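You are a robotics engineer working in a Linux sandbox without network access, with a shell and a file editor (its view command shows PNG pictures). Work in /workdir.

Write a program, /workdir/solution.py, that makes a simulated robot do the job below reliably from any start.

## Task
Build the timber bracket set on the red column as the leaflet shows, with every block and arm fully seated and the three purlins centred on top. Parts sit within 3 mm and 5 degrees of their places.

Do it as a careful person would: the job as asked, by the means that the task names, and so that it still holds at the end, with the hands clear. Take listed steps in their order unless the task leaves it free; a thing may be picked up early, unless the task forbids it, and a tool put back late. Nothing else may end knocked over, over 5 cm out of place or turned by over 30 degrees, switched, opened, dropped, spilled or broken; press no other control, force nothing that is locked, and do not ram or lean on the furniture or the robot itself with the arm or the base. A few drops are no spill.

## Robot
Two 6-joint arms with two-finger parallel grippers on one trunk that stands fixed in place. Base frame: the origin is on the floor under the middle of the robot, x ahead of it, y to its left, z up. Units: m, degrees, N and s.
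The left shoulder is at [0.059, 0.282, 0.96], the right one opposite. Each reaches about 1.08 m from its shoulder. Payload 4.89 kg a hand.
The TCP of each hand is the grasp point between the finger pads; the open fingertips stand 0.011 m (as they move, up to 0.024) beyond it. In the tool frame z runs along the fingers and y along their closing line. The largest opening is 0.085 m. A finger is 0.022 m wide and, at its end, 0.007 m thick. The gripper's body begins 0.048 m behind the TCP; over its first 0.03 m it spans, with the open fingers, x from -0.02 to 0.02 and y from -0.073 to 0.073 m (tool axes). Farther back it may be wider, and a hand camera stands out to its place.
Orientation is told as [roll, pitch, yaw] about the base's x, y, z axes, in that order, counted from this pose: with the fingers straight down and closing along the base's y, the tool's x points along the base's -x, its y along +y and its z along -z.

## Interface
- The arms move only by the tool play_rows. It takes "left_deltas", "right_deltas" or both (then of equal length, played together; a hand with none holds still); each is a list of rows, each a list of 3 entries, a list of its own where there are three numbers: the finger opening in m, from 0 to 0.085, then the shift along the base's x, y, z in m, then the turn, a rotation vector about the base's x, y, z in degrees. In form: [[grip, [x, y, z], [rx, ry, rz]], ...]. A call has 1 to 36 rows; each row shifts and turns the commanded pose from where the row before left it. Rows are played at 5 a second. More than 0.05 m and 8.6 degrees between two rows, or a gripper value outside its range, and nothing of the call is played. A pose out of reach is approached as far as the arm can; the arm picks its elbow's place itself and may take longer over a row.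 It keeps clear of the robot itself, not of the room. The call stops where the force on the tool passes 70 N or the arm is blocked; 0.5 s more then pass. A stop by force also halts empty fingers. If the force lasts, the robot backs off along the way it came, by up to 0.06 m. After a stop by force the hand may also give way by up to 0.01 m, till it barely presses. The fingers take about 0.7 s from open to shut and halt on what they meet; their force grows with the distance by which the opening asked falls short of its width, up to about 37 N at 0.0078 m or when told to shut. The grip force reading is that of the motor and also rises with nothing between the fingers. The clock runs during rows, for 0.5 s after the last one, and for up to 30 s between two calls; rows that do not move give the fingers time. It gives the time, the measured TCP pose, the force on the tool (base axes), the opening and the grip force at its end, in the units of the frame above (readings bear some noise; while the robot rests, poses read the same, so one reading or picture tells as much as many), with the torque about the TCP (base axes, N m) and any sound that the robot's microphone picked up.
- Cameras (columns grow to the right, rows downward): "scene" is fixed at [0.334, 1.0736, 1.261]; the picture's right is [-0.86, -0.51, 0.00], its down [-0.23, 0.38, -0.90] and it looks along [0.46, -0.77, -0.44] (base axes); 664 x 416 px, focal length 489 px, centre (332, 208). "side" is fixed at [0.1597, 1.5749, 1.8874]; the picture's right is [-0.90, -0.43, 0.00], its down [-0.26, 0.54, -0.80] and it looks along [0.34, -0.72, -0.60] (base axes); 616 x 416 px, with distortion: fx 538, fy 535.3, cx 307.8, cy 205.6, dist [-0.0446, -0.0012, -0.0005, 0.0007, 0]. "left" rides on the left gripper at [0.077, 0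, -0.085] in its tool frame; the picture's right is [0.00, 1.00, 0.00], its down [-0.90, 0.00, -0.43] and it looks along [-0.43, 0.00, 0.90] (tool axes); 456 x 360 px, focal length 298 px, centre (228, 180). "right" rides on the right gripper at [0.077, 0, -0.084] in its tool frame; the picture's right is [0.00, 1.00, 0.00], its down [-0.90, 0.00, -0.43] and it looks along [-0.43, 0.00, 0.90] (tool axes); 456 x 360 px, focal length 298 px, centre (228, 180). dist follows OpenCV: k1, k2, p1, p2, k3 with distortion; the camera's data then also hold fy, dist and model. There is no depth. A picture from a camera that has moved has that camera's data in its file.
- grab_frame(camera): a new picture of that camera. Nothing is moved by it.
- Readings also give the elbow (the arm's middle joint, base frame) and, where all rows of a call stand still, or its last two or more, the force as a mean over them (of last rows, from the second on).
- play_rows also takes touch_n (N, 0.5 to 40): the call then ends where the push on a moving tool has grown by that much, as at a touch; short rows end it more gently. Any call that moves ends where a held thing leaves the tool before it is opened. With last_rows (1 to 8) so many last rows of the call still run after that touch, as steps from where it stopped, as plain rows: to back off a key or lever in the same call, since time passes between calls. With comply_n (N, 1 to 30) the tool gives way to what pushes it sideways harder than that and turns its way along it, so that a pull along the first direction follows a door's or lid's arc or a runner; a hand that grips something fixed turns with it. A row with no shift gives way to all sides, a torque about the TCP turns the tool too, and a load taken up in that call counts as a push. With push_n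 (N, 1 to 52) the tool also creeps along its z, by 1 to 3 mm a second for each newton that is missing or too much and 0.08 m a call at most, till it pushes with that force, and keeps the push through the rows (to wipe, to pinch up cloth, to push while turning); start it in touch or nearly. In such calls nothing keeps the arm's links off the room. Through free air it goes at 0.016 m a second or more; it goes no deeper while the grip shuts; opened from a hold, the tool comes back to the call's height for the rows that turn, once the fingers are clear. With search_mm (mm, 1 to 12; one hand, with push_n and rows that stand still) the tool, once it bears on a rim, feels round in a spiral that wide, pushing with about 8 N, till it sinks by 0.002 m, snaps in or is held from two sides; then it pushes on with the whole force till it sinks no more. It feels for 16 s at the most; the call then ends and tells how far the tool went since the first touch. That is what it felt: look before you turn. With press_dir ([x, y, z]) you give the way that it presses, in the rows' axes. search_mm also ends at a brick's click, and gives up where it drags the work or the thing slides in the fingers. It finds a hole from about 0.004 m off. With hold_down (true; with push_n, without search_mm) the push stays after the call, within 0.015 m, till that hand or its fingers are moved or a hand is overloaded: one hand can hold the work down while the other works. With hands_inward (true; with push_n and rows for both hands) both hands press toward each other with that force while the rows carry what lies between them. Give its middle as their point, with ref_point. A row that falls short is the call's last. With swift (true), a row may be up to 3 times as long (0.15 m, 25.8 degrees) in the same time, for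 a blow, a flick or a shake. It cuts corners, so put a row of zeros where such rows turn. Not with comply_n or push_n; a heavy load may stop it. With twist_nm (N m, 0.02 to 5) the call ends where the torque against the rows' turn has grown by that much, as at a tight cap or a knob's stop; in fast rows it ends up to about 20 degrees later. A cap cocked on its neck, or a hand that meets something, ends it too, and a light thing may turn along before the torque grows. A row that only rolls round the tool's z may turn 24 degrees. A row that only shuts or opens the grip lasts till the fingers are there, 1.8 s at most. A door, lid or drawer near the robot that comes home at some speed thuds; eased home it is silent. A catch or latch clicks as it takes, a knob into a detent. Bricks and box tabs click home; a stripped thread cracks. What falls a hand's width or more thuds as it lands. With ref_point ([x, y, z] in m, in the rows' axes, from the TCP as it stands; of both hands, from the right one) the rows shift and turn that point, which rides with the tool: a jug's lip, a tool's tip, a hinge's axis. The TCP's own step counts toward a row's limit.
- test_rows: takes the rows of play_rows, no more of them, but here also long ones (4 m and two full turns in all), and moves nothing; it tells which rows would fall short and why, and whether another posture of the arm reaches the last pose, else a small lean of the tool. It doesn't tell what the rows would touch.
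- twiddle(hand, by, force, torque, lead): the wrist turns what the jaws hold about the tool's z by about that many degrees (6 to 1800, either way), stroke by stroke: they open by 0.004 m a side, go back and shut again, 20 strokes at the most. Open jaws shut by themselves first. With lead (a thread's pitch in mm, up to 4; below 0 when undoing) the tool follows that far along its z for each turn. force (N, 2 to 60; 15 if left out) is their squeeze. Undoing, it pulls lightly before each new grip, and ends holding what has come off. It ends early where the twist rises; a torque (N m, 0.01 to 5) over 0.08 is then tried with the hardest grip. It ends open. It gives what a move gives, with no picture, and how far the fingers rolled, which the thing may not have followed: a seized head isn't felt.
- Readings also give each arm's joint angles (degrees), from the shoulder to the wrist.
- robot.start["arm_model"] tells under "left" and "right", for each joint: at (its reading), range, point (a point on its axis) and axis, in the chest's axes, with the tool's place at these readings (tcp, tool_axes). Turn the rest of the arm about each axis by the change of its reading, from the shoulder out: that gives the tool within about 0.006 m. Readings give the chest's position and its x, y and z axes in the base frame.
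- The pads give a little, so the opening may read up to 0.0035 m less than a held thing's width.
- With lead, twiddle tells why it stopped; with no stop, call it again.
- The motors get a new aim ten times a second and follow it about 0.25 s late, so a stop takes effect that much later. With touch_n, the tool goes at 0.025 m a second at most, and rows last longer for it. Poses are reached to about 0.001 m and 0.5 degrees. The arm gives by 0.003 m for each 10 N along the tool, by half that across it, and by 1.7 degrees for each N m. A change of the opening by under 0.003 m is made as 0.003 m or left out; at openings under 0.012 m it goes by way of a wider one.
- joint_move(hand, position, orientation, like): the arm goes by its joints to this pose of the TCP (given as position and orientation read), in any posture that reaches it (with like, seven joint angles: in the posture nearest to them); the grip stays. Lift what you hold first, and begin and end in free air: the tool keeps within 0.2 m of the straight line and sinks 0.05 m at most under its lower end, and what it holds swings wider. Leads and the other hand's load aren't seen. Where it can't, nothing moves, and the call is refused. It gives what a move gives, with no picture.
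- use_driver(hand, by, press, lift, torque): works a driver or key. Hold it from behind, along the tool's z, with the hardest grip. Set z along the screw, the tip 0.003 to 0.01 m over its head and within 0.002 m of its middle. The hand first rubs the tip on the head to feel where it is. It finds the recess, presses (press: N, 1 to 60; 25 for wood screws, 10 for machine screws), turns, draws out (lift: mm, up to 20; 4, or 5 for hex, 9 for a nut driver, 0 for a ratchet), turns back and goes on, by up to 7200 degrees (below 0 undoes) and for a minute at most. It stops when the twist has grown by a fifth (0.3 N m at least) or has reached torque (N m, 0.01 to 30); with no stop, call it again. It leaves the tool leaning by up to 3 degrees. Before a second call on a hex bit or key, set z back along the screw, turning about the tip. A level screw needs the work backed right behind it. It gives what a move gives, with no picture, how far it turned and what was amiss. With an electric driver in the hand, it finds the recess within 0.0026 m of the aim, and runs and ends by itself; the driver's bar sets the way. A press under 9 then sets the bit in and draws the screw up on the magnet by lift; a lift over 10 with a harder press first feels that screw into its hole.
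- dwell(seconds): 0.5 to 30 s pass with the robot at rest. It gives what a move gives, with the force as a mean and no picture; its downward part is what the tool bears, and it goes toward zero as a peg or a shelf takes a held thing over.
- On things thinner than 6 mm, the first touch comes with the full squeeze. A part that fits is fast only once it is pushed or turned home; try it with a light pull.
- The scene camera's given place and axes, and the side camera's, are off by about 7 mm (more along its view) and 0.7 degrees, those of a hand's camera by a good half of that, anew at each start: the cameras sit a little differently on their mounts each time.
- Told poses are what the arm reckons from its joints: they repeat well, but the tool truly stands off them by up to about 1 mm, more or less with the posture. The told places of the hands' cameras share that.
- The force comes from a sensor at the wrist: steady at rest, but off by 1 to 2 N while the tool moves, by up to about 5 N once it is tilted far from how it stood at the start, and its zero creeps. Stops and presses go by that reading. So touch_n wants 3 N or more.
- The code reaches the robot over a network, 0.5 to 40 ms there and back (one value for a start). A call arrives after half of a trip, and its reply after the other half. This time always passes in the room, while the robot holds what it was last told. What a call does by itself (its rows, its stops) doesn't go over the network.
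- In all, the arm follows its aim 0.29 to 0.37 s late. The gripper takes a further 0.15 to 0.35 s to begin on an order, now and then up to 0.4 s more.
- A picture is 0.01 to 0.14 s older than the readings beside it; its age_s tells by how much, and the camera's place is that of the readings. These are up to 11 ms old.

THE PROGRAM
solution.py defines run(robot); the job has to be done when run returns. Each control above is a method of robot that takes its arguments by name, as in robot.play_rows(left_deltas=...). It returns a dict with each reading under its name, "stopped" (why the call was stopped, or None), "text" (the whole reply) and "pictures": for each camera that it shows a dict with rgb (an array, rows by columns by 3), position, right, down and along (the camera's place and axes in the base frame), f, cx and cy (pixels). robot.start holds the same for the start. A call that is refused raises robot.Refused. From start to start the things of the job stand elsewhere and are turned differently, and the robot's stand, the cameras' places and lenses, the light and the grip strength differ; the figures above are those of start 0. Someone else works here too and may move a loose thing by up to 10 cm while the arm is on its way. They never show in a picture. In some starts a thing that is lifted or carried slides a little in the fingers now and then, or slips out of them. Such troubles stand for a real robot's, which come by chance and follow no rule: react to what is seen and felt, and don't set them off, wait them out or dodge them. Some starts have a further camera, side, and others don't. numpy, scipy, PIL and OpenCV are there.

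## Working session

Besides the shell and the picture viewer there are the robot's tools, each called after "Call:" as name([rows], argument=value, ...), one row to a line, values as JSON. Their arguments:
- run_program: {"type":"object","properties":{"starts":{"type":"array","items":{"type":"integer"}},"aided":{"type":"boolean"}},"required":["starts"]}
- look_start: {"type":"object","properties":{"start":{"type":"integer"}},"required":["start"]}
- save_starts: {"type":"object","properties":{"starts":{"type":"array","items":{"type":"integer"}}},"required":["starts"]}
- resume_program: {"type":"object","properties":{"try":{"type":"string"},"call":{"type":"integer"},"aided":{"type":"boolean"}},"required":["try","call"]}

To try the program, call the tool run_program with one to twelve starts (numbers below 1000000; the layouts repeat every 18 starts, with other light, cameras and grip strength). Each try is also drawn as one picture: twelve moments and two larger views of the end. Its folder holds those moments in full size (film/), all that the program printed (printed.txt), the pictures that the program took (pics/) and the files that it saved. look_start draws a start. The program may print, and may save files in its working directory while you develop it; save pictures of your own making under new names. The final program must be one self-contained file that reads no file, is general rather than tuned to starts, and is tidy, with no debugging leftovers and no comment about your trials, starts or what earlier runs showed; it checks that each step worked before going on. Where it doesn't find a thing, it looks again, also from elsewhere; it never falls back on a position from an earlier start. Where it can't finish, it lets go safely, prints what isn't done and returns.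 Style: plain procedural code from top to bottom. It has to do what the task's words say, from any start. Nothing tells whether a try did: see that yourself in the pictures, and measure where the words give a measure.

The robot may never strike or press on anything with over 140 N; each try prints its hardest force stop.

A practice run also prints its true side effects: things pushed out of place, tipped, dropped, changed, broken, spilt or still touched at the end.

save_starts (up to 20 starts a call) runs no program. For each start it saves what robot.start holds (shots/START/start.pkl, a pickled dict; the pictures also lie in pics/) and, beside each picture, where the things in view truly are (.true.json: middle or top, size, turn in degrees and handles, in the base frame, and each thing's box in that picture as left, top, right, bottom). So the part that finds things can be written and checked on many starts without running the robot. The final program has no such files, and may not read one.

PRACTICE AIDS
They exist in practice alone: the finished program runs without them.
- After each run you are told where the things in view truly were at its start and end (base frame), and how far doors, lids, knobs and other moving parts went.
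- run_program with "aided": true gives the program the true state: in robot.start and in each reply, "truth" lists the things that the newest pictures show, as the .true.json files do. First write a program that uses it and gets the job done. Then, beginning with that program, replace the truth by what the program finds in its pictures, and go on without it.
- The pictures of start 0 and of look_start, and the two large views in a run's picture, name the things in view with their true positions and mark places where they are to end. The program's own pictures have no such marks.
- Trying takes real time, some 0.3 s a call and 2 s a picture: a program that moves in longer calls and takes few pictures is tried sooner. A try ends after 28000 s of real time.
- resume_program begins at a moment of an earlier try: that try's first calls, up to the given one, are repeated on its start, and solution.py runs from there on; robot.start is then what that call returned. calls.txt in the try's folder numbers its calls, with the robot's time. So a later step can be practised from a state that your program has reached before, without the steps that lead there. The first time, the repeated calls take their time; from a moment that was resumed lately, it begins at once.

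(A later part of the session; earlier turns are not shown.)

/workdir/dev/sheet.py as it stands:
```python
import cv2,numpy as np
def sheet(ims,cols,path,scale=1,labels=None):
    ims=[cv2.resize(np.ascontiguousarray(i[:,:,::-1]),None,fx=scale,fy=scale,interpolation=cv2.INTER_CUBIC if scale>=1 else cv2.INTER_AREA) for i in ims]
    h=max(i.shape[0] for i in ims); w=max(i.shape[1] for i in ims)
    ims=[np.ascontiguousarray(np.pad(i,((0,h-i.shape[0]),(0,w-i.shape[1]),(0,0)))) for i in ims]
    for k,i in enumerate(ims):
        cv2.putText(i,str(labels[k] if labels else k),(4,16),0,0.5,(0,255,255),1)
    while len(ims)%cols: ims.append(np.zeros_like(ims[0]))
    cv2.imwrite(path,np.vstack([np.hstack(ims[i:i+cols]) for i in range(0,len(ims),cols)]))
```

View /workdir/dev/all0.png

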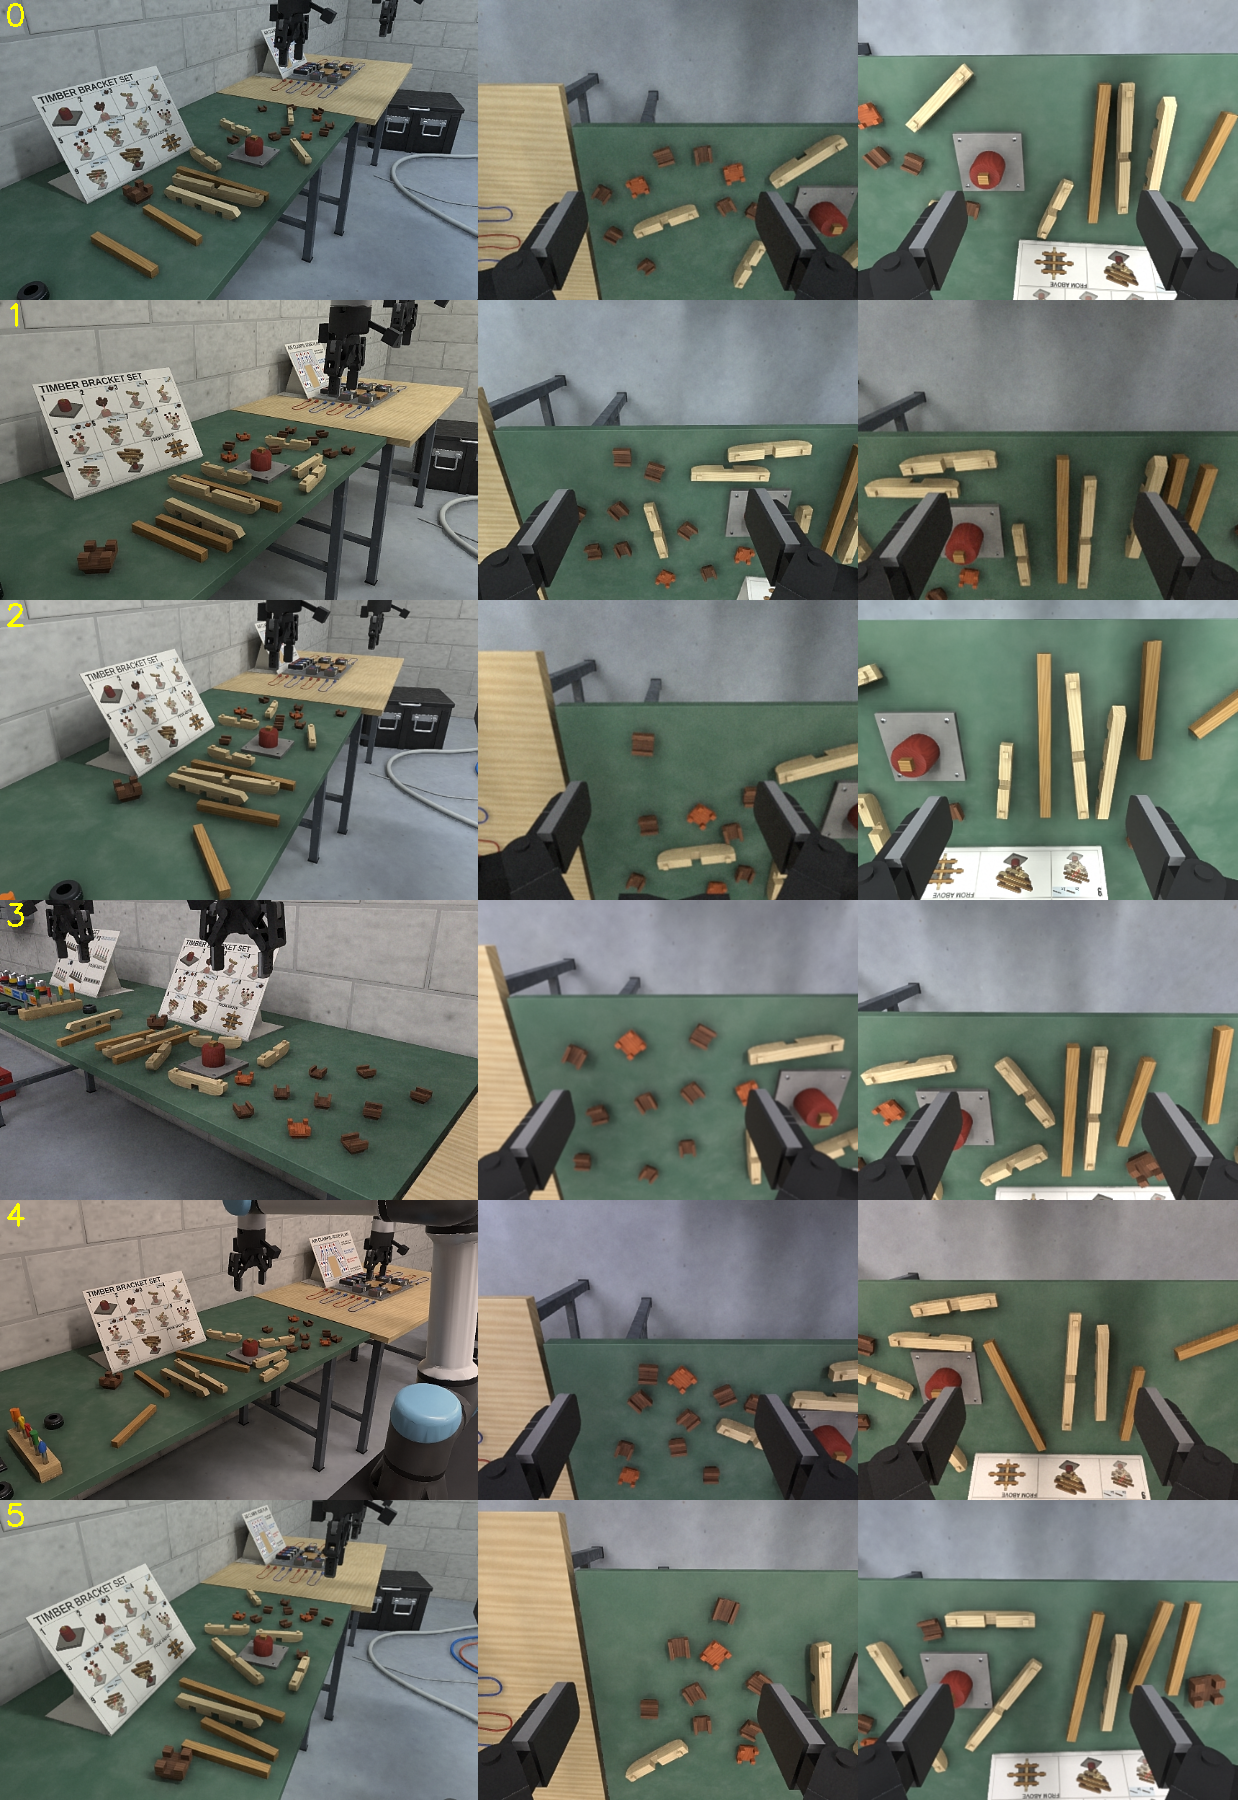

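```bash
cd /workdir/dev; python3 -c "
import pickle
from sheet import sheet
g=pickle.load(open('exp2.pkl','rb'))
sheet([t[3]['rgb'] for t in g][:16],4,'a.png',0.9)
"; ls ../runs/003_start0 ../runs/003_start0/pics; cat ../runs/003_start0/calls.txt | head -30
```

```text
../runs/003_start0:
calls.txt
film
film.png
pics
printed.txt
shots.pkl
solution.py

../runs/003_start0/pics:
000_left.json
000_left.png
000_right.json
000_right.png
000_scene.json
000_scene.png
000_side.json
000_side.png
002_left.json
002_left.png
004_left.json
004_left.png
007_left.json
007_left.png
009_left.json
009_left.png
011_left.json
011_left.png
013_left.json
013_left.png
016_left.json
016_left.png
1 1.8 s play_rows
2 1.8 s grab_frame
3 4.6 s play_rows
4 4.6 s grab_frame
5 6.7 s play_rows
6 6.7 s grab_frame
7 8.1 s play_rows
8 8.1 s grab_frame
9 9.4 s play_rows
10 9.4 s grab_frame
11 10.8 s play_rows
12 10.8 s grab_frame
13 11.9 s play_rows
14 11.9 s grab_frame
```

View /workdir/dev/a.png

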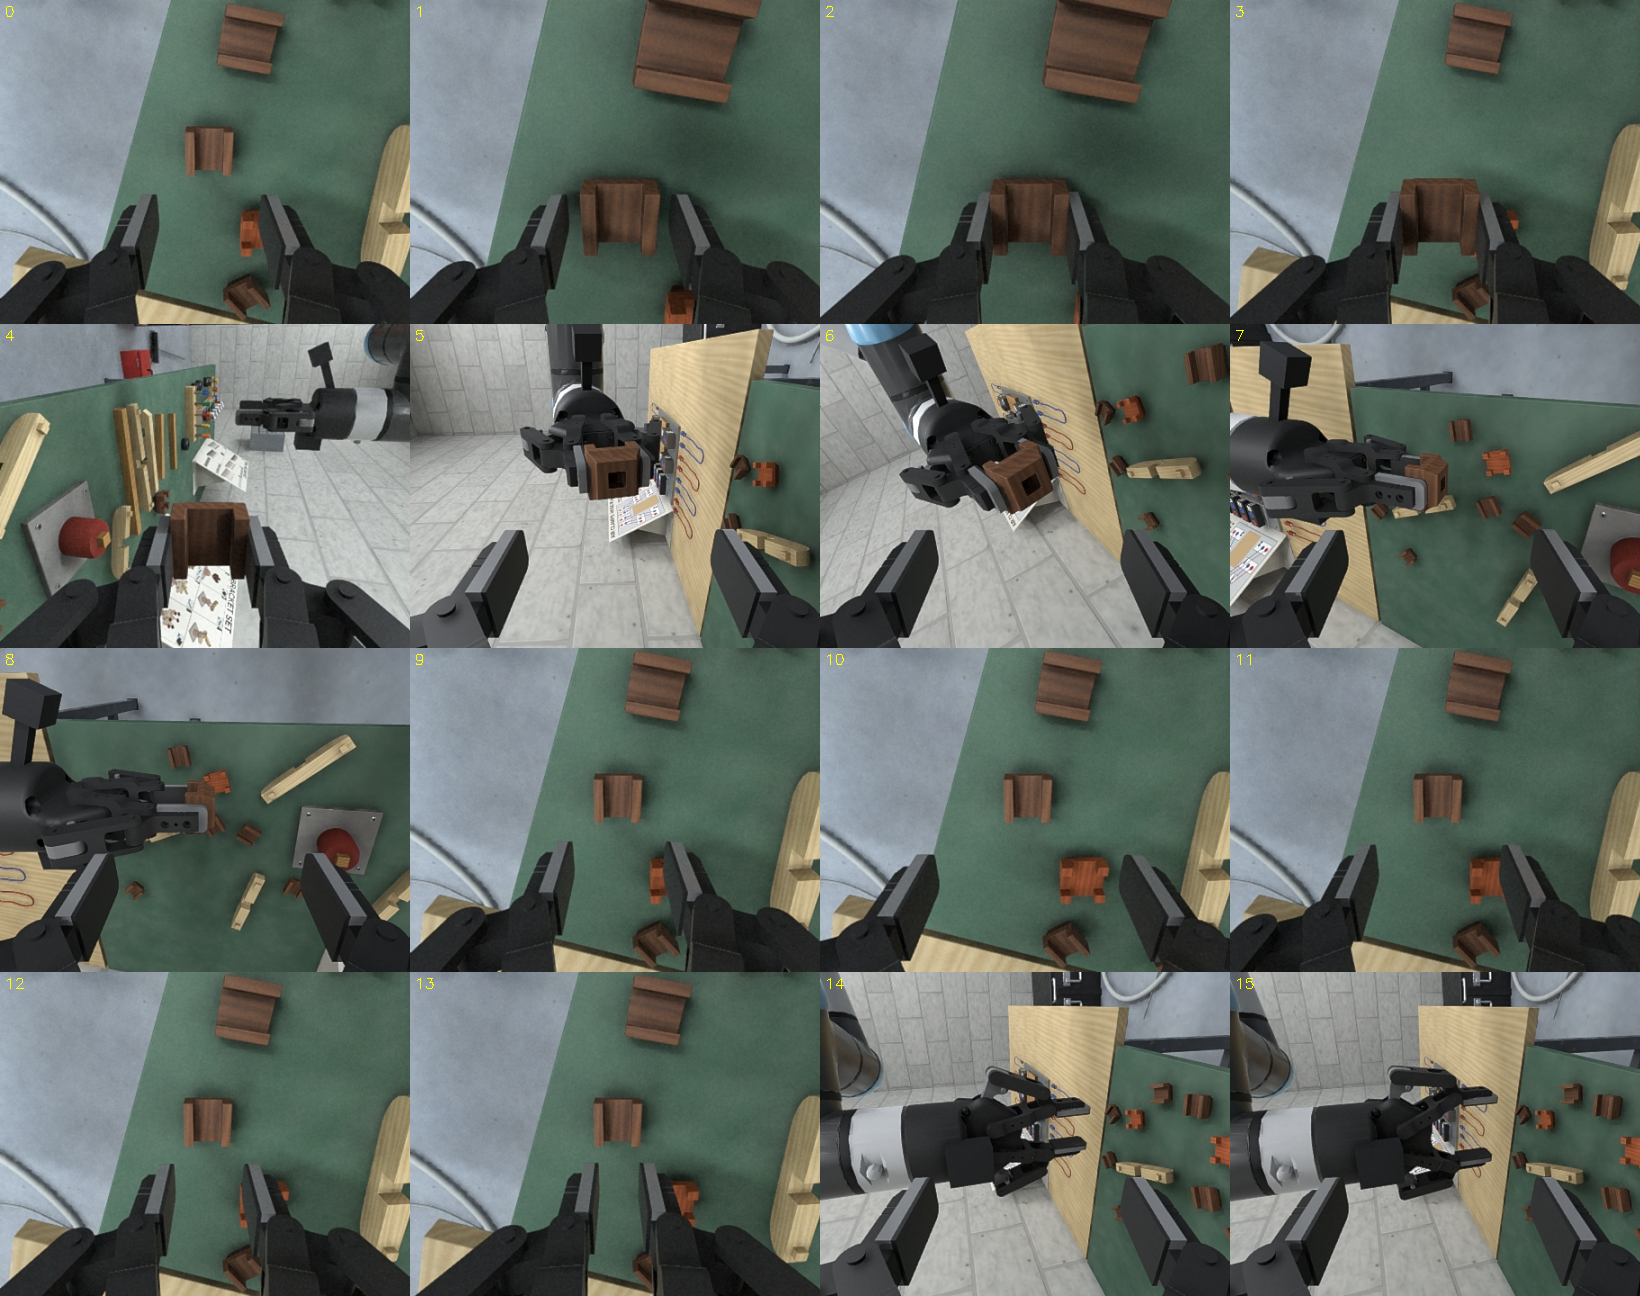

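```bash
cd /workdir/dev; python3 -c "
import cv2,glob
from sheet import sheet
fs=sorted(glob.glob('../runs/003_start0/pics/0??_left.png'))[1:]
ims=[cv2.imread(f)[::-1,::-1,::-1] for f in fs]
sheet(ims[1:7],3,'a.png',1.4)
"
```

```text
(no output)
```

View /workdir/dev/a.png

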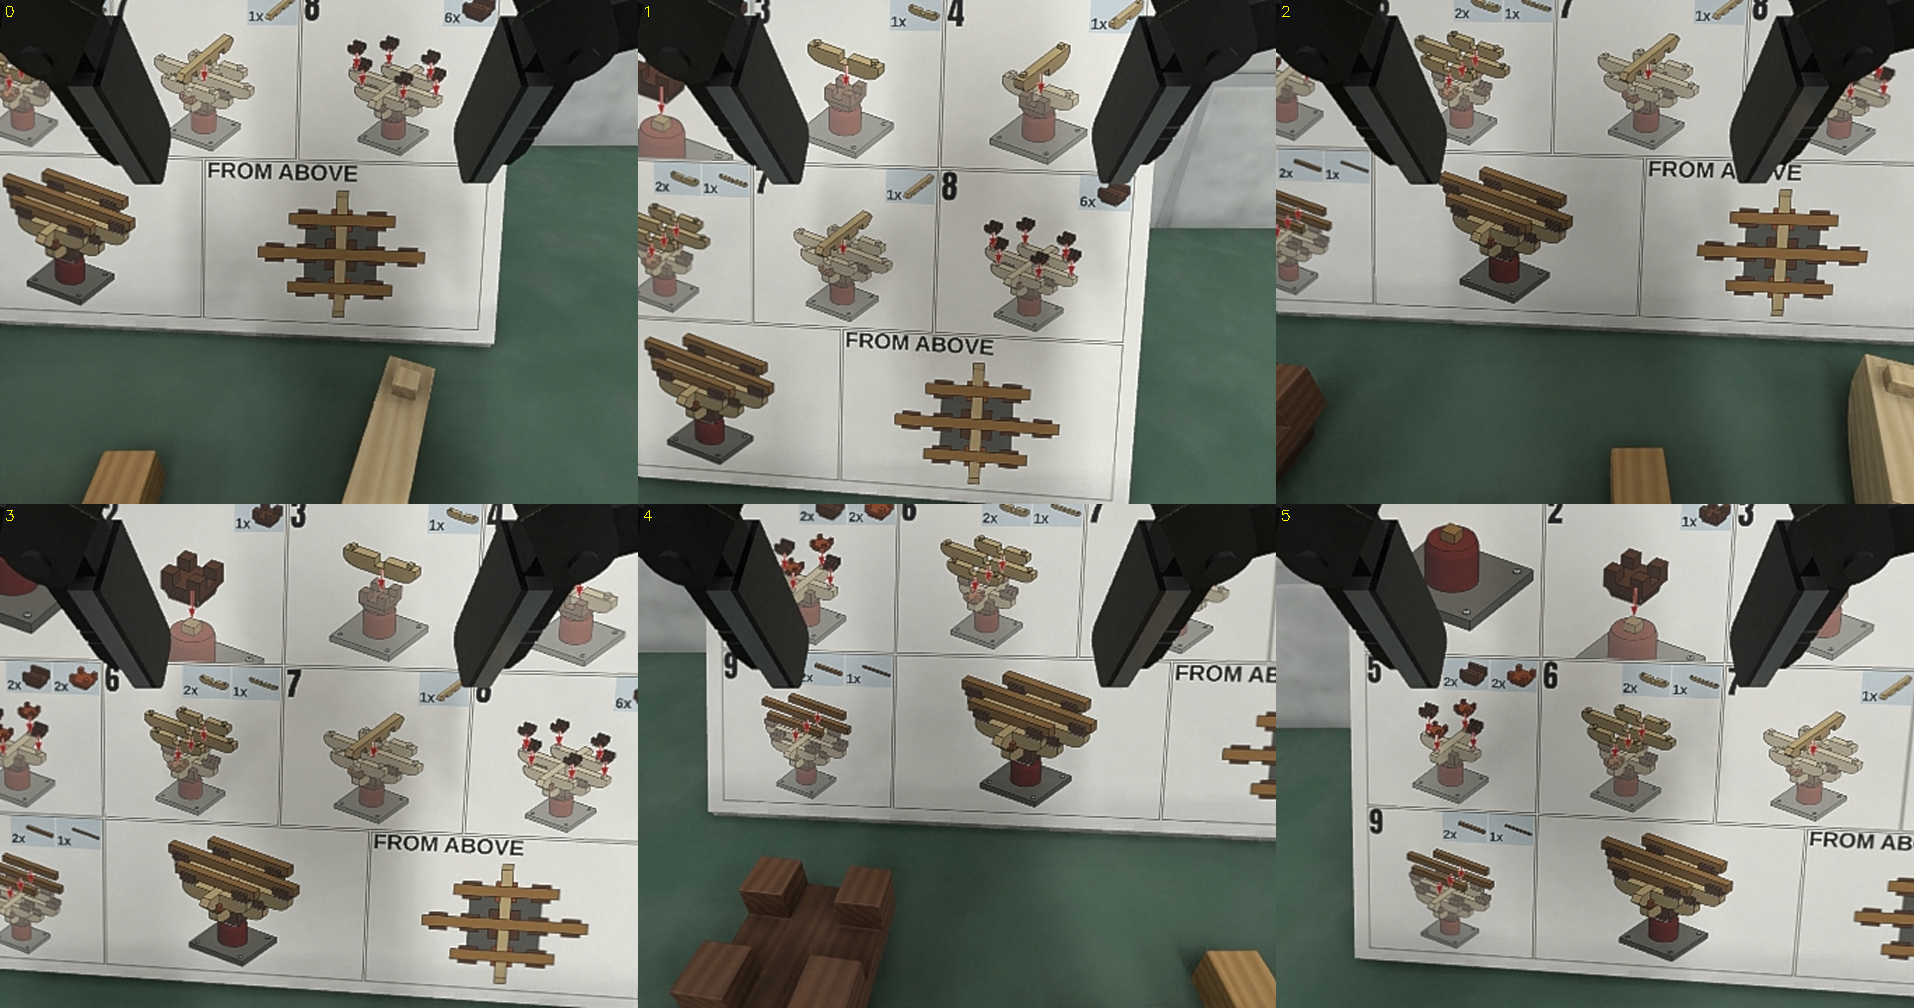

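```bash
cd /workdir; cat solution.py; cat dev/truecam.py; ls runs/00[678]*; python3 - <<'E'
import json,glob
for s in range(18):
    t=json.load(open(f'shots/{s}/pics/000_scene.true.json'))['things']
    print(s,set(x['foot_top_z'][0] for x in t),end='; ')
E
```

```text
import numpy as np, cv2, pickle
from scipy.spatial.transform import Rotation as Rot
DOWN = np.diag([-1.0, 1.0, -1.0])
def pose(r, hand):
    return np.array(r[hand + "_position"]), Rot.from_euler("xyz", r[hand + "_orientation"], degrees=True).as_matrix() @ DOWN
def rpy(a, b, c):
    return Rot.from_euler("xyz", [a, b, c], degrees=True).as_matrix() @ DOWN
def rows_to(p0, R0, p1, R1, grip, step=0.04, turn=8.0):
    rv = Rot.from_matrix(R1 @ R0.T).as_rotvec(degrees=True)
    n = int(max(1, np.ceil(np.linalg.norm(p1 - p0) / step), np.ceil(np.linalg.norm(rv) / turn)))
    return [[grip, ((p1 - p0) / n).tolist(), (rv / n).tolist()] for _ in range(n)]
class S: last = None
def go(robot, hand, p, R, grip=0.085, **kw):
    p0, R0 = pose(S.last, hand)
    rows = rows_to(p0, R0, np.array(p, float), R, grip)
    for i in range(0, len(rows), 36):
        S.last = robot.play_rows(**{hand + "_deltas": rows[i:i + 36]}, **kw)
    return S.last
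def look_pose(target, dist, yaw, elev):
    """camera looks at target from dist; elev = angle of the view from straight down (toward tool -x)"""
    R = Rot.from_euler("z", yaw, degrees=True).as_matrix() @ rpy(0, -(elev - 25.5), 0)
    cam = np.array(target) - dist * (R @ np.array([-0.431, 0, 0.902]))
    return cam - R @ np.array([0.077, 0, -0.085]), R
def settle(robot, hand, p, R, grip=0.085, n=4):
    p0, R0 = pose(S.last, hand)
    rows = rows_to(p0, R0, np.array(p, float), R, grip) + [[grip, [0, 0, 0], [0, 0, 0]]] * n
    for i in range(0, len(rows), 36):
        S.last = robot.play_rows(**{hand + "_deltas": rows[i:i + 36]})
    return S.last
def run(robot):
    S.last = robot.start
    log = []
    cmd = np.zeros(6)
    rng = np.random.default_rng(1)
    def play(tag, rows, still=4, **kw):
        rows = [np.array(d, float) for d in rows] + [np.zeros(6)] * still
        cmd[:] += np.sum(rows, 0)
        S.last = robot.play_rows(left_deltas=[[0.085, (d[:3] / 1000).tolist(), d[3:].tolist()] for d in rows], **kw)
        if tag:
            pic = robot.grab_frame(camera="left")["pictures"]["left"]
            log.append((tag, cmd.copy(), {k: v for k, v in S.last.items() if k != "pictures"}, pic))
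    def delta():
        return np.r_[rng.uniform(-.6, .6, 2), 0, 0, 0, rng.uniform(-.5, .5)] - cmd
    settle(robot, "left", [0.82, 0.16, 0.87], rpy(0, 0, 0))
    play("zero", [np.zeros(6)])
    z = np.eye(6)[2]
    for i in range(10): play("updown", [8 * z, delta() - 8 * z])
    for i in range(10): play("upfirst", [delta() + 20 * z, -20 * z])
    w = np.array([0, 0, 8, 0, 0, 5])
    for i in range(10): play("twist", [w, delta() - w])
    w = np.array([5, 3, 0, 0, 0, 0])
    for i in range(10): play("side", [w, delta() - w])
    for i in range(10):
        d = delta()
        play("slow", [10 * z, 0 * z, 0 * z] + [(d - 10 * z) / 7] * 7)
    for i in range(6): play("purez", [10 * z, 0 * z, 0 * z] + [-2 * z] * 5)
    pickle.dump(log, open("log.pkl", "wb"))
from geo import *
P,O,E,K,intr=pickle.load(open('fit.pkl','rb'))
kinds=['column','cap','short','crossing','xblock','xblock','block','long','short','beam','block','block','block','purlin','lpurlin']
def W(o): return Tm(Rot.from_rotvec([0,0,o[2]]).as_matrix(),(o[0],o[1],740))
mod={}
for kd in set(kinds):
    ps=pieces(kd,P); T=topo(ps,1.5); mod[kd]=(T,*points(ps,T))
fm=np.zeros((360,456),np.uint8)
for poly in ([(0,360),(0,315),(10,310),(60,255),(100,222),(132,222),(138,270),(100,360)],[(456,360),(456,315),(446,310),(396,255),(356,222),(328,222),(324,270),(360,360)]): cv2.fillPoly(fm,[np.array(poly)],1)
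def solve(pic,hand):
    C=campose(pic)@tw(E[hand]); img=prep(pic['rgb'])
    for R in (4,3,2,2,2):
        A=[];b=[];ww=[]
        for j in (0,2,3,12,11,14):
            T,p,d=mod[kinds[j]]; M=np.linalg.inv(C)@W(O[j]); eye=np.linalg.inv(M)[:3,3]
            f1=((eye-p)*T['n1']).sum(1)>0; f2=((eye-p)*T['n2']).sum(1)>0
            pc=ap(M,p); uv=proj(pc)
            ok=(pc[:,2]>30)&(uv>6).all(1)&(uv<[450,354]).all(1)&(f1|f2)&~(T['smooth']&(f1==f2))&(p[:,2]>2)
            ok[ok]=fm[uv[ok,1].astype(int),uv[ok,0].astype(int)]==0
            ok[ok]=~hidden(T['planes'],eye,p[ok])
            if ok.sum()<10: continue
            uv=uv[ok]; t=proj(ap(M,p[ok]+d[ok]*.1))-uv; t/=np.linalg.norm(t,axis=1)[:,None]; n=np.c_[t[:,1],-t[:,0]]
            r,mag=search(img,uv,n,R); ww.append(np.minimum(mag/15,1)**2*np.maximum(0,1-(r/R)**2)**2/(1+(r/(R/4))**2))
            A.append(np.array([((proj(ap(np.linalg.inv(tw(e*1e-5))@M,p[ok]))-uv)*n).sum(1)/1e-5 for e in np.eye(6)]).T); b.append(r)
        A=np.vstack(A);b=np.concatenate(b);w=np.concatenate(ww)
        C=C@tw(np.linalg.solve(A.T@(A*w[:,None]),A.T@(w*b)))
    return C
if __name__=='__main__':
    import sys
    L=pickle.load(open(sys.argv[1],'rb')); X=None
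    f=lambda v,n=2:' '.join(f'{x:5.{n}f}' for x in v)
    for t,c,r,pic in L:
        C=solve(pic,'left'); T=Tm(Rot.from_euler('xyz',r['left_orientation'],degrees=True).as_matrix()@DOWN,np.array(r['left_position'])*1000)
        if X is None: X=np.linalg.inv(C)@T; X2=np.linalg.inv(campose(pic))@T
        G=C@X; G2=campose(pic)@X2; o=[820,160,870]
        g=np.r_[G[:3,3]-o,Rot.from_matrix(G[:3,:3]@DOWN).as_euler('xyz',degrees=True)]
        U=np.array([[.842,.539],[.539,-.842]])
        print(f'{t:7}',f(c[[0,1,5]]),'|err',f((g-c)[[0,1,2,5]]),'|uv cmd',f(U@c[:2]),'|uv',f(U@g[:2]),f(g[5:]),'|read-seen',f((T[:3,3]-G[:3,3])))
runs/006_start0:
calls.txt
film
film.png
log.pkl
pics
printed.txt
solution.py

runs/007_start0:
calls.txt
film
film.png
log.pkl
pics
printed.txt
solution.py

runs/008_start0:
calls.txt
film
film.png
log.pkl
pics
printed.txt
solution.py
0 {0.74}; 1 {0.74}; 2 {0.74}; 3 {0.74}; 4 {0.74}; 5 {0.74}; 6 {0.74}; 7 {0.74}; 8 {0.74}; 9 {0.74}; 10 {0.74}; 11 {0.74}; 12 {0.74}; 13 {0.74}; 14 {0.74}; 15 {0.74}; 16 {0.74}; 17 {0.74}; 
```

```bash
cd /workdir/dev; python3 truecam.py ../runs/008_start0/log.pkl | cut -c1-130
```

```text
zero     0.00  0.00  0.00 |err  0.20  0.30  0.10 -0.00 |uv cmd  0.00  0.00 |uv  0.33 -0.14 -0.00 |read-seen -0.00  0.00  0.00
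updown   0.01  0.54 -0.36 |err -0.47  0.60  0.28 -0.12 |uv cmd  0.30 -0.45 |uv  0.23 -1.21 -0.47 |read-seen  0.06  0.06  0.22
updown   0.54 -0.23 -0.08 |err -0.31  0.44  0.22  0.09 |uv cmd  0.33  0.48 |uv  0.31 -0.05  0.02 |read-seen  0.17 -0.11 -0.02
updown   0.39 -0.11  0.05 |err -0.26  0.26  0.12 -0.03 |uv cmd  0.27  0.30 |uv  0.19 -0.05  0.02 |read-seen  0.07 -0.05 -0.02
updown  -0.57  0.30  0.04 |err -0.09  0.68  0.24 -0.01 |uv cmd -0.31 -0.56 |uv -0.03 -1.18  0.03 |read-seen  0.06  0.12 -0.04
updown  -0.20  0.35 -0.20 |err -0.61  0.56  0.32  0.23 |uv cmd  0.01 -0.40 |uv -0.20 -1.20  0.03 |read-seen  0.11  0.09 -0.02
updown  -0.06 -0.44 -0.10 |err -0.28  0.27  0.41  0.13 |uv cmd -0.28  0.34 |uv -0.38 -0.04  0.03 |read-seen  0.04 -0.13 -0.11
updown  -0.36 -0.29  0.25 |err -0.19  0.09  0.27 -0.22 |uv cmd -0.45  0.05 |uv -0.56 -0.12  0.03 |read-seen -0.06 -0.10 -0.07
updown  -0.26 -0.02  0.48 |err -0.47 -0.22  0.31  0.05 |uv cmd -0.23 -0.13 |uv -0.75 -0.19  0.53 |read-seen  0.03 -0.06 -0.11
updown   0.55  0.27  0.04 |err -0.32  0.16  0.36 -0.03 |uv cmd  0.61  0.07 |uv  0.43 -0.24  0.01 |read-seen  0.17 -0.13  0.14
updown  -0.27 -0.41  0.47 |err -0.48  0.20  0.16  0.06 |uv cmd -0.44  0.20 |uv -0.74 -0.23  0.53 |read-seen  0.05  0.00 -0.06
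upfirst  0.02 -0.46  0.12 |err -0.06  0.49  0.36 -0.09 |uv cmd -0.23  0.40 |uv -0.02 -0.04  0.03 |read-seen  0.04 -0.23 -0.16
upfirst  0.33  0.14  0.42 |err -0.29  0.23  0.36  0.11 |uv cmd  0.35  0.06 |uv  0.23 -0.29  0.53 |read-seen  0.06 -0.26 -0.16
upfirst -0.55  0.03 -0.04 |err -0.11  0.37  0.48  0.07 |uv cmd -0.45 -0.33 |uv -0.34 -0.70  0.03 |read-seen  0.17 -0.11 -0.08
upfirst -0.53  0.17  0.35 |err -0.05  0.17  0.39  0.18 |uv cmd -0.35 -0.43 |uv -0.31 -0.59  0.54 |read-seen  0.18 -0.13 -0.09
upfirst  0.11 -0.29  0.34 |err -0.41  0.64  0.23  0.20 |uv cmd -0.06  0.30 |uv -0.06 -0.46  0.54 |read-seen  0.30 -0.15 -0.03
upfirst  0.01  0.01  0.25 |err -0.40  0.40  0.01  0.28 |uv cmd  0.02 -0.00 |uv -0.11 -0.56  0.53 |read-seen  0.19 -0.11 -0.11
upfirst -0.42  0.38  0.18 |err -0.48  0.70  0.12 -0.14 |uv cmd -0.15 -0.55 |uv -0.18 -1.40  0.04 |read-seen -0.10 -0.09  0.08
upfirst  0.34 -0.37  0.30 |err -0.33  0.39  0.31  0.24 |uv cmd  0.09  0.50 |uv  0.03 -0.01  0.55 |read-seen  0.08 -0.02 -0.01
upfirst -0.37 -0.50  0.36 |err -0.39 -0.11  0.49  0.19 |uv cmd -0.58  0.22 |uv -0.97  0.11  0.54 |read-seen -0.04  0.01 -0.09
upfirst  0.43  0.45 -0.03 |err -0.19  0.41  0.48  0.07 |uv cmd  0.61 -0.15 |uv  0.67 -0.60  0.04 |read-seen  0.26 -0.06  0.12
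twist   -0.27 -0.59  0.15 |err -0.32 -0.06  0.16  0.12 |uv cmd -0.55  0.35 |uv -0.85  0.23  0.26 |read-seen  0.09  0.05  0.14
twist    0.26  0.40 -0.22 |err -0.65  0.37  0.15  0.23 |uv cmd  0.44 -0.20 |uv  0.09 -0.86  0.01 |read-seen  0.39  0.03  0.05
twist   -0.34  0.17  0.31 |err -0.23  0.60  0.23  0.23 |uv cmd -0.20 -0.32 |uv -0.07 -0.96  0.54 |read-seen  0.38 -0.07  0.07
twist    0.56 -0.42 -0.02 |err -0.50  0.31  0.13  0.03 |uv cmd  0.24  0.65 |uv -0.01  0.13  0.01 |read-seen  0.14 -0.19  0.17
twist    0.47 -0.09  0.09 |err -0.33 -0.02 -0.01 -0.10 |uv cmd  0.35  0.33 |uv  0.06  0.17 -0.01 |read-seen  0.16 -0.29  0.21
twist   -0.57  0.21  0.42 |err -0.07  0.50  0.14  0.35 |uv cmd -0.37 -0.48 |uv -0.16 -0.94  0.77 |read-seen  0.04  0.10  0.06
twist    0.39  0.46  0.16 |err -0.30  0.73  0.44  0.19 |uv cmd  0.58 -0.18 |uv  0.72 -0.96  0.35 |read-seen  0.01  0.10  0.06
twist   -0.31  0.32 -0.29 |err -0.62  0.31  0.54  0.12 |uv cmd -0.08 -0.44 |uv -0.44 -1.03 -0.17 |read-seen  0.22  0.07  0.06
twist    0.40 -0.52  0.33 |err -0.51  0.39  0.43  0.11 |uv cmd  0.05  0.66 |uv -0.17  0.05  0.44 |read-seen  0.02  0.13  0.07
twist   -0.40 -0.15 -0.18 |err -0.37  0.82  0.42 -0.08 |uv cmd -0.42 -0.09 |uv -0.29 -0.98 -0.27 |read-seen  0.07  0.03 -0.22
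side     0.23 -0.39 -0.10 |err  0.10  0.85  0.36 -0.17 |uv cmd -0.01  0.45 |uv  0.52 -0.21 -0.27 |read-seen  0.08 -0.06  0.14
side    -0.59 -0.29 -0.08 |err  0.31  0.37  0.53 -0.19 |uv cmd -0.65 -0.08 |uv -0.19 -0.23 -0.27 |read-seen  0.08  0.01 -0.13
side    -0.47  0.16 -0.12 |err -0.25  0.28 -0.01 -0.15 |uv cmd -0.31 -0.39 |uv -0.37 -0.76 -0.27 |read-seen  0.12 -0.04 -0.09
side     0.27  0.18 -0.07 |err -0.32  0.62  0.21 -0.20 |uv cmd  0.33 -0.01 |uv  0.40 -0.70 -0.26 |read-seen -0.16  0.09 -0.01
side     0.44  0.16  0.31 |err -0.14  0.90  0.31 -0.08 |uv cmd  0.46  0.10 |uv  0.82 -0.73  0.23 |read-seen -0.10  0.15 -0.01
side    -0.19  0.05 -0.30 |err -0.42  0.52  0.35  0.02 |uv cmd -0.13 -0.15 |uv -0.20 -0.81 -0.28 |read-seen -0.09  0.02  0.05
side     0.60 -0.31 -0.24 |err -0.00  0.81  0.19 -0.04 |uv cmd  0.34  0.58 |uv  0.77 -0.10 -0.29 |read-seen  0.01 -0.20  0.01
side    -0.51 -0.29  0.26 |err  0.12  0.48  0.11 -0.06 |uv cmd -0.59 -0.03 |uv -0.23 -0.38  0.20 |read-seen  0.30 -0.09 -0.11
side     0.24 -0.45 -0.12 |err -0.58  0.86  0.22  0.31 |uv cmd -0.04  0.50 |uv -0.07 -0.54  0.19 |read-seen  0.25 -0.12 -0.12
side    -0.09  0.20 -0.04 |err -0.21  0.45  0.16  0.24 |uv cmd  0.03 -0.22 |uv  0.09 -0.70  0.19 |read-seen  0.20 -0.04 -0.16
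slow     0.10  0.41  0.23 |err -0.38  0.12  0.40 -0.03 |uv cmd  0.31 -0.29 |uv  0.05 -0.59  0.19 |read-seen  0.28 -0.02 -0.10
slow    -0.16 -0.06 -0.13 |err -0.27  0.46  0.73  0.32 |uv cmd -0.17 -0.04 |uv -0.15 -0.57  0.19 |read-seen  0.13  0.00 -0.13
slow    -0.47 -0.36 -0.22 |err  0.28 -0.00  0.83 -0.09 |uv cmd -0.59  0.05 |uv -0.36  0.20 -0.30 |read-seen  0.09 -0.04  0.07
slow    -0.22 -0.22  0.08 |err -0.26 -0.30  1.17  0.12 |uv cmd -0.31  0.07 |uv -0.69  0.18  0.20 |read-seen  0.19  0.03  0.03
slow     0.57  0.33  0.29 |err -0.30 -0.34  1.48 -0.10 |uv cmd  0.65  0.03 |uv  0.22  0.15  0.19 |read-seen  0.14 -0.09 -0.08
slow     0.31  0.12  0.42 |err  0.52  0.37  1.56 -0.23 |uv cmd  0.32  0.07 |uv  0.96  0.04  0.19 |read-seen  0.07 -0.18 -0.06
slow     0.23  0.00 -0.42 |err  0.46  0.39  1.62  0.11 |uv cmd  0.19  0.12 |uv  0.79  0.05 -0.31 |read-seen  0.11 -0.09 -0.12
slow    -0.01 -0.34 -0.37 |err  0.43  0.64  1.95  0.06 |uv cmd -0.20  0.28 |uv  0.51 -0.03 -0.30 |read-seen  0.09 -0.10 -0.05
slow     0.01  0.34 -0.20 |err  0.40  0.92  2.00 -0.09 |uv cmd  0.19 -0.28 |uv  1.02 -0.85 -0.30 |read-seen -0.11  0.04 -0.00
slow     0.32  0.03 -0.35 |err  0.01  1.18  1.94  0.04 |uv cmd  0.29  0.15 |uv  0.93 -0.84 -0.31 |read-seen -0.13 -0.01  0.06
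purez    0.32  0.03 -0.35 |err -0.04  1.13  2.02  0.05 |uv cmd  0.29  0.15 |uv  0.86 -0.82 -0.30 |read-seen -0.08  0.04 -0.02
purez    0.32  0.03 -0.35 |err -0.10  1.06  2.25  0.04 |uv cmd  0.29  0.15 |uv  0.77 -0.80 -0.31 |read-seen -0.12  0.01  0.05
purez    0.32  0.03 -0.35 |err -0.23  1.07  2.53  0.05 |uv cmd  0.29  0.15 |uv  0.67 -0.87 -0.30 |read-seen -0.09  0.00 -0.03
purez    0.32  0.03 -0.35 |err -0.27  1.01  2.15  0.05 |uv cmd  0.29  0.15 |uv  0.60 -0.85 -0.30 |read-seen -0.05 -0.04 -0.05
purez    0.32  0.03 -0.35 |err -0.10  1.04  2.39  0.05 |uv cmd  0.29  0.15 |uv  0.76 -0.78 -0.30 |read-seen -0.12  0.03  0.01
purez    0.32  0.03 -0.35 |err -0.17  0.98  2.33  0.05 |uv cmd  0.29  0.15 |uv  0.68 -0.77 -0.30 |read-seen -0.16 -0.01 -0.03
```

```bash
cd /workdir; python3 - <<'E'
import pickle,numpy as np
np.set_printoptions(precision=4,suppress=True)
for s in (0,5):
    st=pickle.load(open(f'shots/{s}/start.pkl','rb'))
    print([k for k in st])
    for h in ('left','right'):
        m=st['arm_model'][h]
        print(h,type(m)); print(m)
    print(st['chest position'],st['chest axes'])
for s in range(18):
    st=pickle.load(open(f'shots/{s}/start.pkl','rb'))
    print(s,st['left_position'],st['right_position'],st['left_orientation'],st['chest position'],list(st['pictures']))
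E
```

```text
['stopped', 'text', 'clock', 'left_position', 'left_orientation', 'left_wrist_force', 'left_moment', 'left_grip_width', 'left_grasp_force', 'left_joint angles', 'left_elbow', 'right_position', 'right_orientation', 'right_wrist_force', 'right_moment', 'right_grip_width', 'right_grasp_force', 'right_joint angles', 'right_elbow', 'chest position', 'chest axes', 'pictures', 'arm_model']
left <class 'dict'>
{'at': [0.61, 15.01, 0.0, 80.0, 95.0, 90.01, 0.61], 'range': [[-170.0, 170.0], [-95.0, 112.0], [0.0, 0.0], [2.0, 164.0], [-66.0, 273.0], [-170.0, 170.0], [-175.0, 175.0]], 'point': [[0.06, 0.42, 0.0], [0.0585, 0.282, 0.0], [0.0585, 0.282, 0.0], [0.17, 0.4118, 0.4105], [0.5605, 0.4077, 0.3763], [0.5591, 0.2807, 0.3763], [0.6591, 0.2796, 0.2763]], 'axis': [[0.0, 0.0, -1.0], [0.0107, 0.9999, 0.0], [0.0, 0.0, 0.0], [0.0107, 0.9999, 0.0], [-0.0107, -0.9999, 0.0], [0.9999, -0.0107, -0.0001], [0.0001, -0.0002, 1.0]], 'slides': [False, False, False, False, False, False, False], 'tcp': [0.6591, 0.2796, 0.1342], 'tool_axes': [[-1.0, 0.0001, 0.0001], [0.0001, 1.0, 0.0002], [-0.0001, 0.0002, -1.0]]}
right <class 'dict'>
{'at': [11.53, 1.92, 0.0, 92.72, 94.69, 89.96, 11.59], 'range': [[-170.0, 170.0], [-95.0, 112.0], [0.0, 0.0], [2.0, 164.0], [-66.0, 273.0], [-170.0, 170.0], [-175.0, 175.0]], 'point': [[0.06, -0.42, 0.0], [0.0324, -0.2848, 0.0], [0.0324, -0.2848, 0.0], [0.0726, -0.4103, 0.4248], [0.4554, -0.3322, 0.393], [0.43, -0.2077, 0.393], [0.5281, -0.1877, 0.2931]], 'axis': [[0.0, 0.0, 1.0], [-0.1999, 0.9798, 0.0], [0.0, 0.0, 0.0], [-0.1999, 0.9798, 0.0], [0.1999, -0.9798, 0.0], [-0.9798, -0.1999, -0.0008], [0.0007, 0.0009, -1.0]], 'slides': [False, False, False, False, False, False, False], 'tcp': [0.5282, -0.1875, 0.1511], 'tool_axes': [[-1.0, 0.001, -0.0007], [0.001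, 1.0, 0.0009], [0.0007, 0.0009, -1.0]]}
[0.0002, 0.0, 0.9599] [[1.0, -0.0004, 0.0], [0.0004, 1.0, 0.0], [0.0, 0.0, 1.0]]
['stopped', 'text', 'clock', 'left_position', 'left_orientation', 'left_wrist_force', 'left_moment', 'left_grip_width', 'left_grasp_force', 'left_joint angles', 'left_elbow', 'right_position', 'right_orientation', 'right_wrist_force', 'right_moment', 'right_grip_width', 'right_grasp_force', 'right_joint angles', 'right_elbow', 'chest position', 'chest axes', 'pictures', 'arm_model']
left <class 'dict'>
{'at': [-0.33, 8.86, 0.0, 87.76, 96.65, 89.94, -0.28], 'range': [[-170.0, 170.0], [-95.0, 112.0], [0.0, 0.0], [2.0, 164.0], [-66.0, 273.0], [-170.0, 170.0], [-175.0, 175.0]], 'point': [[0.06, 0.42, 0.0], [0.0608, 0.282, 0.0], [0.0608, 0.282, 0.0], [0.1255, 0.4134, 0.4199], [0.5149, 0.4156, 0.3747], [0.5156, 0.2886, 0.3747], [0.6156, 0.289, 0.2747]], 'axis': [[0.0, 0.0, -1.0], [-0.0057, 1.0, 0.0], [0.0, 0.0, 0.0], [-0.0057, 1.0, 0.0], [0.0057, -1.0, 0.0], [1.0, 0.0057, 0.0003], [-0.0004, 0.001, 1.0]], 'slides': [False, False, False, False, False, False, False], 'tcp': [0.6157, 0.2889, 0.1327], 'tool_axes': [[-1.0, -0.0007, -0.0004], [-0.0007, 1.0, -0.001], [0.0004, -0.001, -1.0]]}
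right <class 'dict'>
{'at': [0.35, 12.3, 0.0, 89.42, 101.76, 90.03, 0.4], 'range': [[-170.0, 170.0], [-95.0, 112.0], [0.0, 0.0], [2.0, 164.0], [-66.0, 273.0], [-170.0, 170.0], [-175.0, 175.0]], 'point': [[0.06, -0.42, 0.0], [0.0592, -0.282, 0.0], [0.0592, -0.282, 0.0], [0.1505, -0.4125, 0.4152], [0.5343, -0.4101, 0.3356], [0.5336, -0.2831, 0.3356], [0.6336, -0.2826, 0.2357]], 'axis': [[0.0, 0.0, 1.0], [-0.006, 1.0, 0.0], [0.0, 0.0, 0.0], [-0.006, 1.0, 0.0], [0.006, -1.0, 0.0], [-1.0, -0.006, -0.0007], [0.0007, -0.0005, -1.0]], 'slides': [False, False, False, False, False, False, False], 'tcp': [0.6337, -0.2826, 0.0937], 'tool_axes': [[-1.0, 0.001, -0.0007], [0.001, 1.0, -0.0005], [0.0007, -0.0005, -1.0]]}
[-0.0002, -0.0, 0.96] [[1.0, -0.0004, 0.0], [0.0004, 1.0, 0.0], [0.0, 0.0, 1.0]]
0 [0.6593, 0.2795, 1.0943] [0.5281, -0.1879, 1.1109] [0.0, 0.0, 0.0] [0.0002, 0.0, 0.9599] ['scene', 'right', 'left', 'side']
1 [0.5367, 0.1624, 1.0367] [0.5272, -0.1905, 1.101] [-0.1, 0.1, 0.0] [-0.0002, 0.0, 0.96] ['scene', 'right', 'left', 'side']
2 [0.664, 0.272, 1.0561] [0.5395, -0.2979, 1.0232] [0.0, 0.1, 0.0] [0.0001, 0.0001, 0.96] ['scene', 'right', 'left', 'side']
3 [0.5207, 0.3323, 1.0359] [0.5474, -0.119, 1.0578] [0.0, 0.0, 0.0] [-0.0001, -0.0001, 0.9599] ['scene', 'right', 'left', 'side']
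4 [0.6161, 0.323, 1.1084] [0.5206, -0.2079, 1.056] [0.0, 0.0, 0.0] [-0.0, -0.0001, 0.9599] ['scene', 'right', 'left', 'side']
5 [0.6157, 0.2888, 1.0926] [0.6335, -0.283, 1.0538] [-0.1, 0.0, 0.0] [-0.0002, -0.0, 0.96] ['scene', 'right', 'left', 'side']
6 [0.6897, 0.2597, 1.0472] [0.5374, -0.2814, 1.0289] [0.0, 0.0, 0.0] [0.0001, -0.0001, 0.9599] ['scene', 'right', 'left', 'side']
7 [0.5327, 0.1735, 1.0291] [0.62, -0.4076, 1.1069] [0.0, 0.1, 0.0] [-0.0001, 0.0001, 0.9601] ['scene', 'right', 'left', 'side']
8 [0.6252, 0.1686, 1.0918] [0.5675, -0.3312, 1.0085] [0.0, 0.0, 0.0] [0.0, -0.0001, 0.9599] ['scene', 'right', 'left', 'side']
9 [0.597, 0.2446, 1.0577] [0.5531, -0.2883, 1.007] [-0.1, 0.0, 0.0] [-0.0001, -0.0001, 0.96] ['scene', 'right', 'left', 'side']
10 [0.5518, 0.1013, 1.0962] [0.607, -0.3548, 1.0798] [0.0, 0.0, 0.1] [0.0, 0.0001, 0.9601] ['scene', 'right', 'left', 'side']
11 [0.5382, 0.1561, 1.1032] [0.4917, -0.2689, 1.1126] [0.0, -0.1, -0.2] [-0.0001, 0.0001, 0.9602] ['scene', 'right', 'left', 'side']
12 [0.6159, 0.1997, 1.0599] [0.6255, -0.2859, 1.0384] [0.1, 0.0, -0.1] [0.0001, -0.0, 0.96] ['scene', 'right', 'left', 'side']
13 [0.6704, 0.2839, 1.0574] [0.5907, -0.2166, 1.0774] [0.0, 0.0, -0.1] [0.0, -0.0, 0.9599] ['scene', 'right', 'left', 'side']
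14 [0.5479, 0.1192, 1.0475] [0.5174, -0.3221, 1.0131] [0.0, 0.0, 0.0] [-0.0001, -0.0002, 0.96] ['scene', 'right', 'left', 'side']
15 [0.472, 0.0479, 1.1047] [0.6152, -0.4319, 1.0628] [0.0, 0.0, 0.0] [0.0002, -0.0002, 0.96] ['scene', 'right', 'left', 'side']
16 [0.5385, 0.1564, 1.0753] [0.512, -0.2282, 1.1132] [0.0, 0.0, 0.0] [-0.0, 0.0001, 0.9601] ['scene', 'right', 'left', 'side']
17 [0.5382, 0.1556, 1.0538] [0.641, -0.4351, 1.1142] [0.0, 0.0, 0.0] [-0.0001, 0.0001, 0.9602] ['scene', 'right', 'left', 'side']
```

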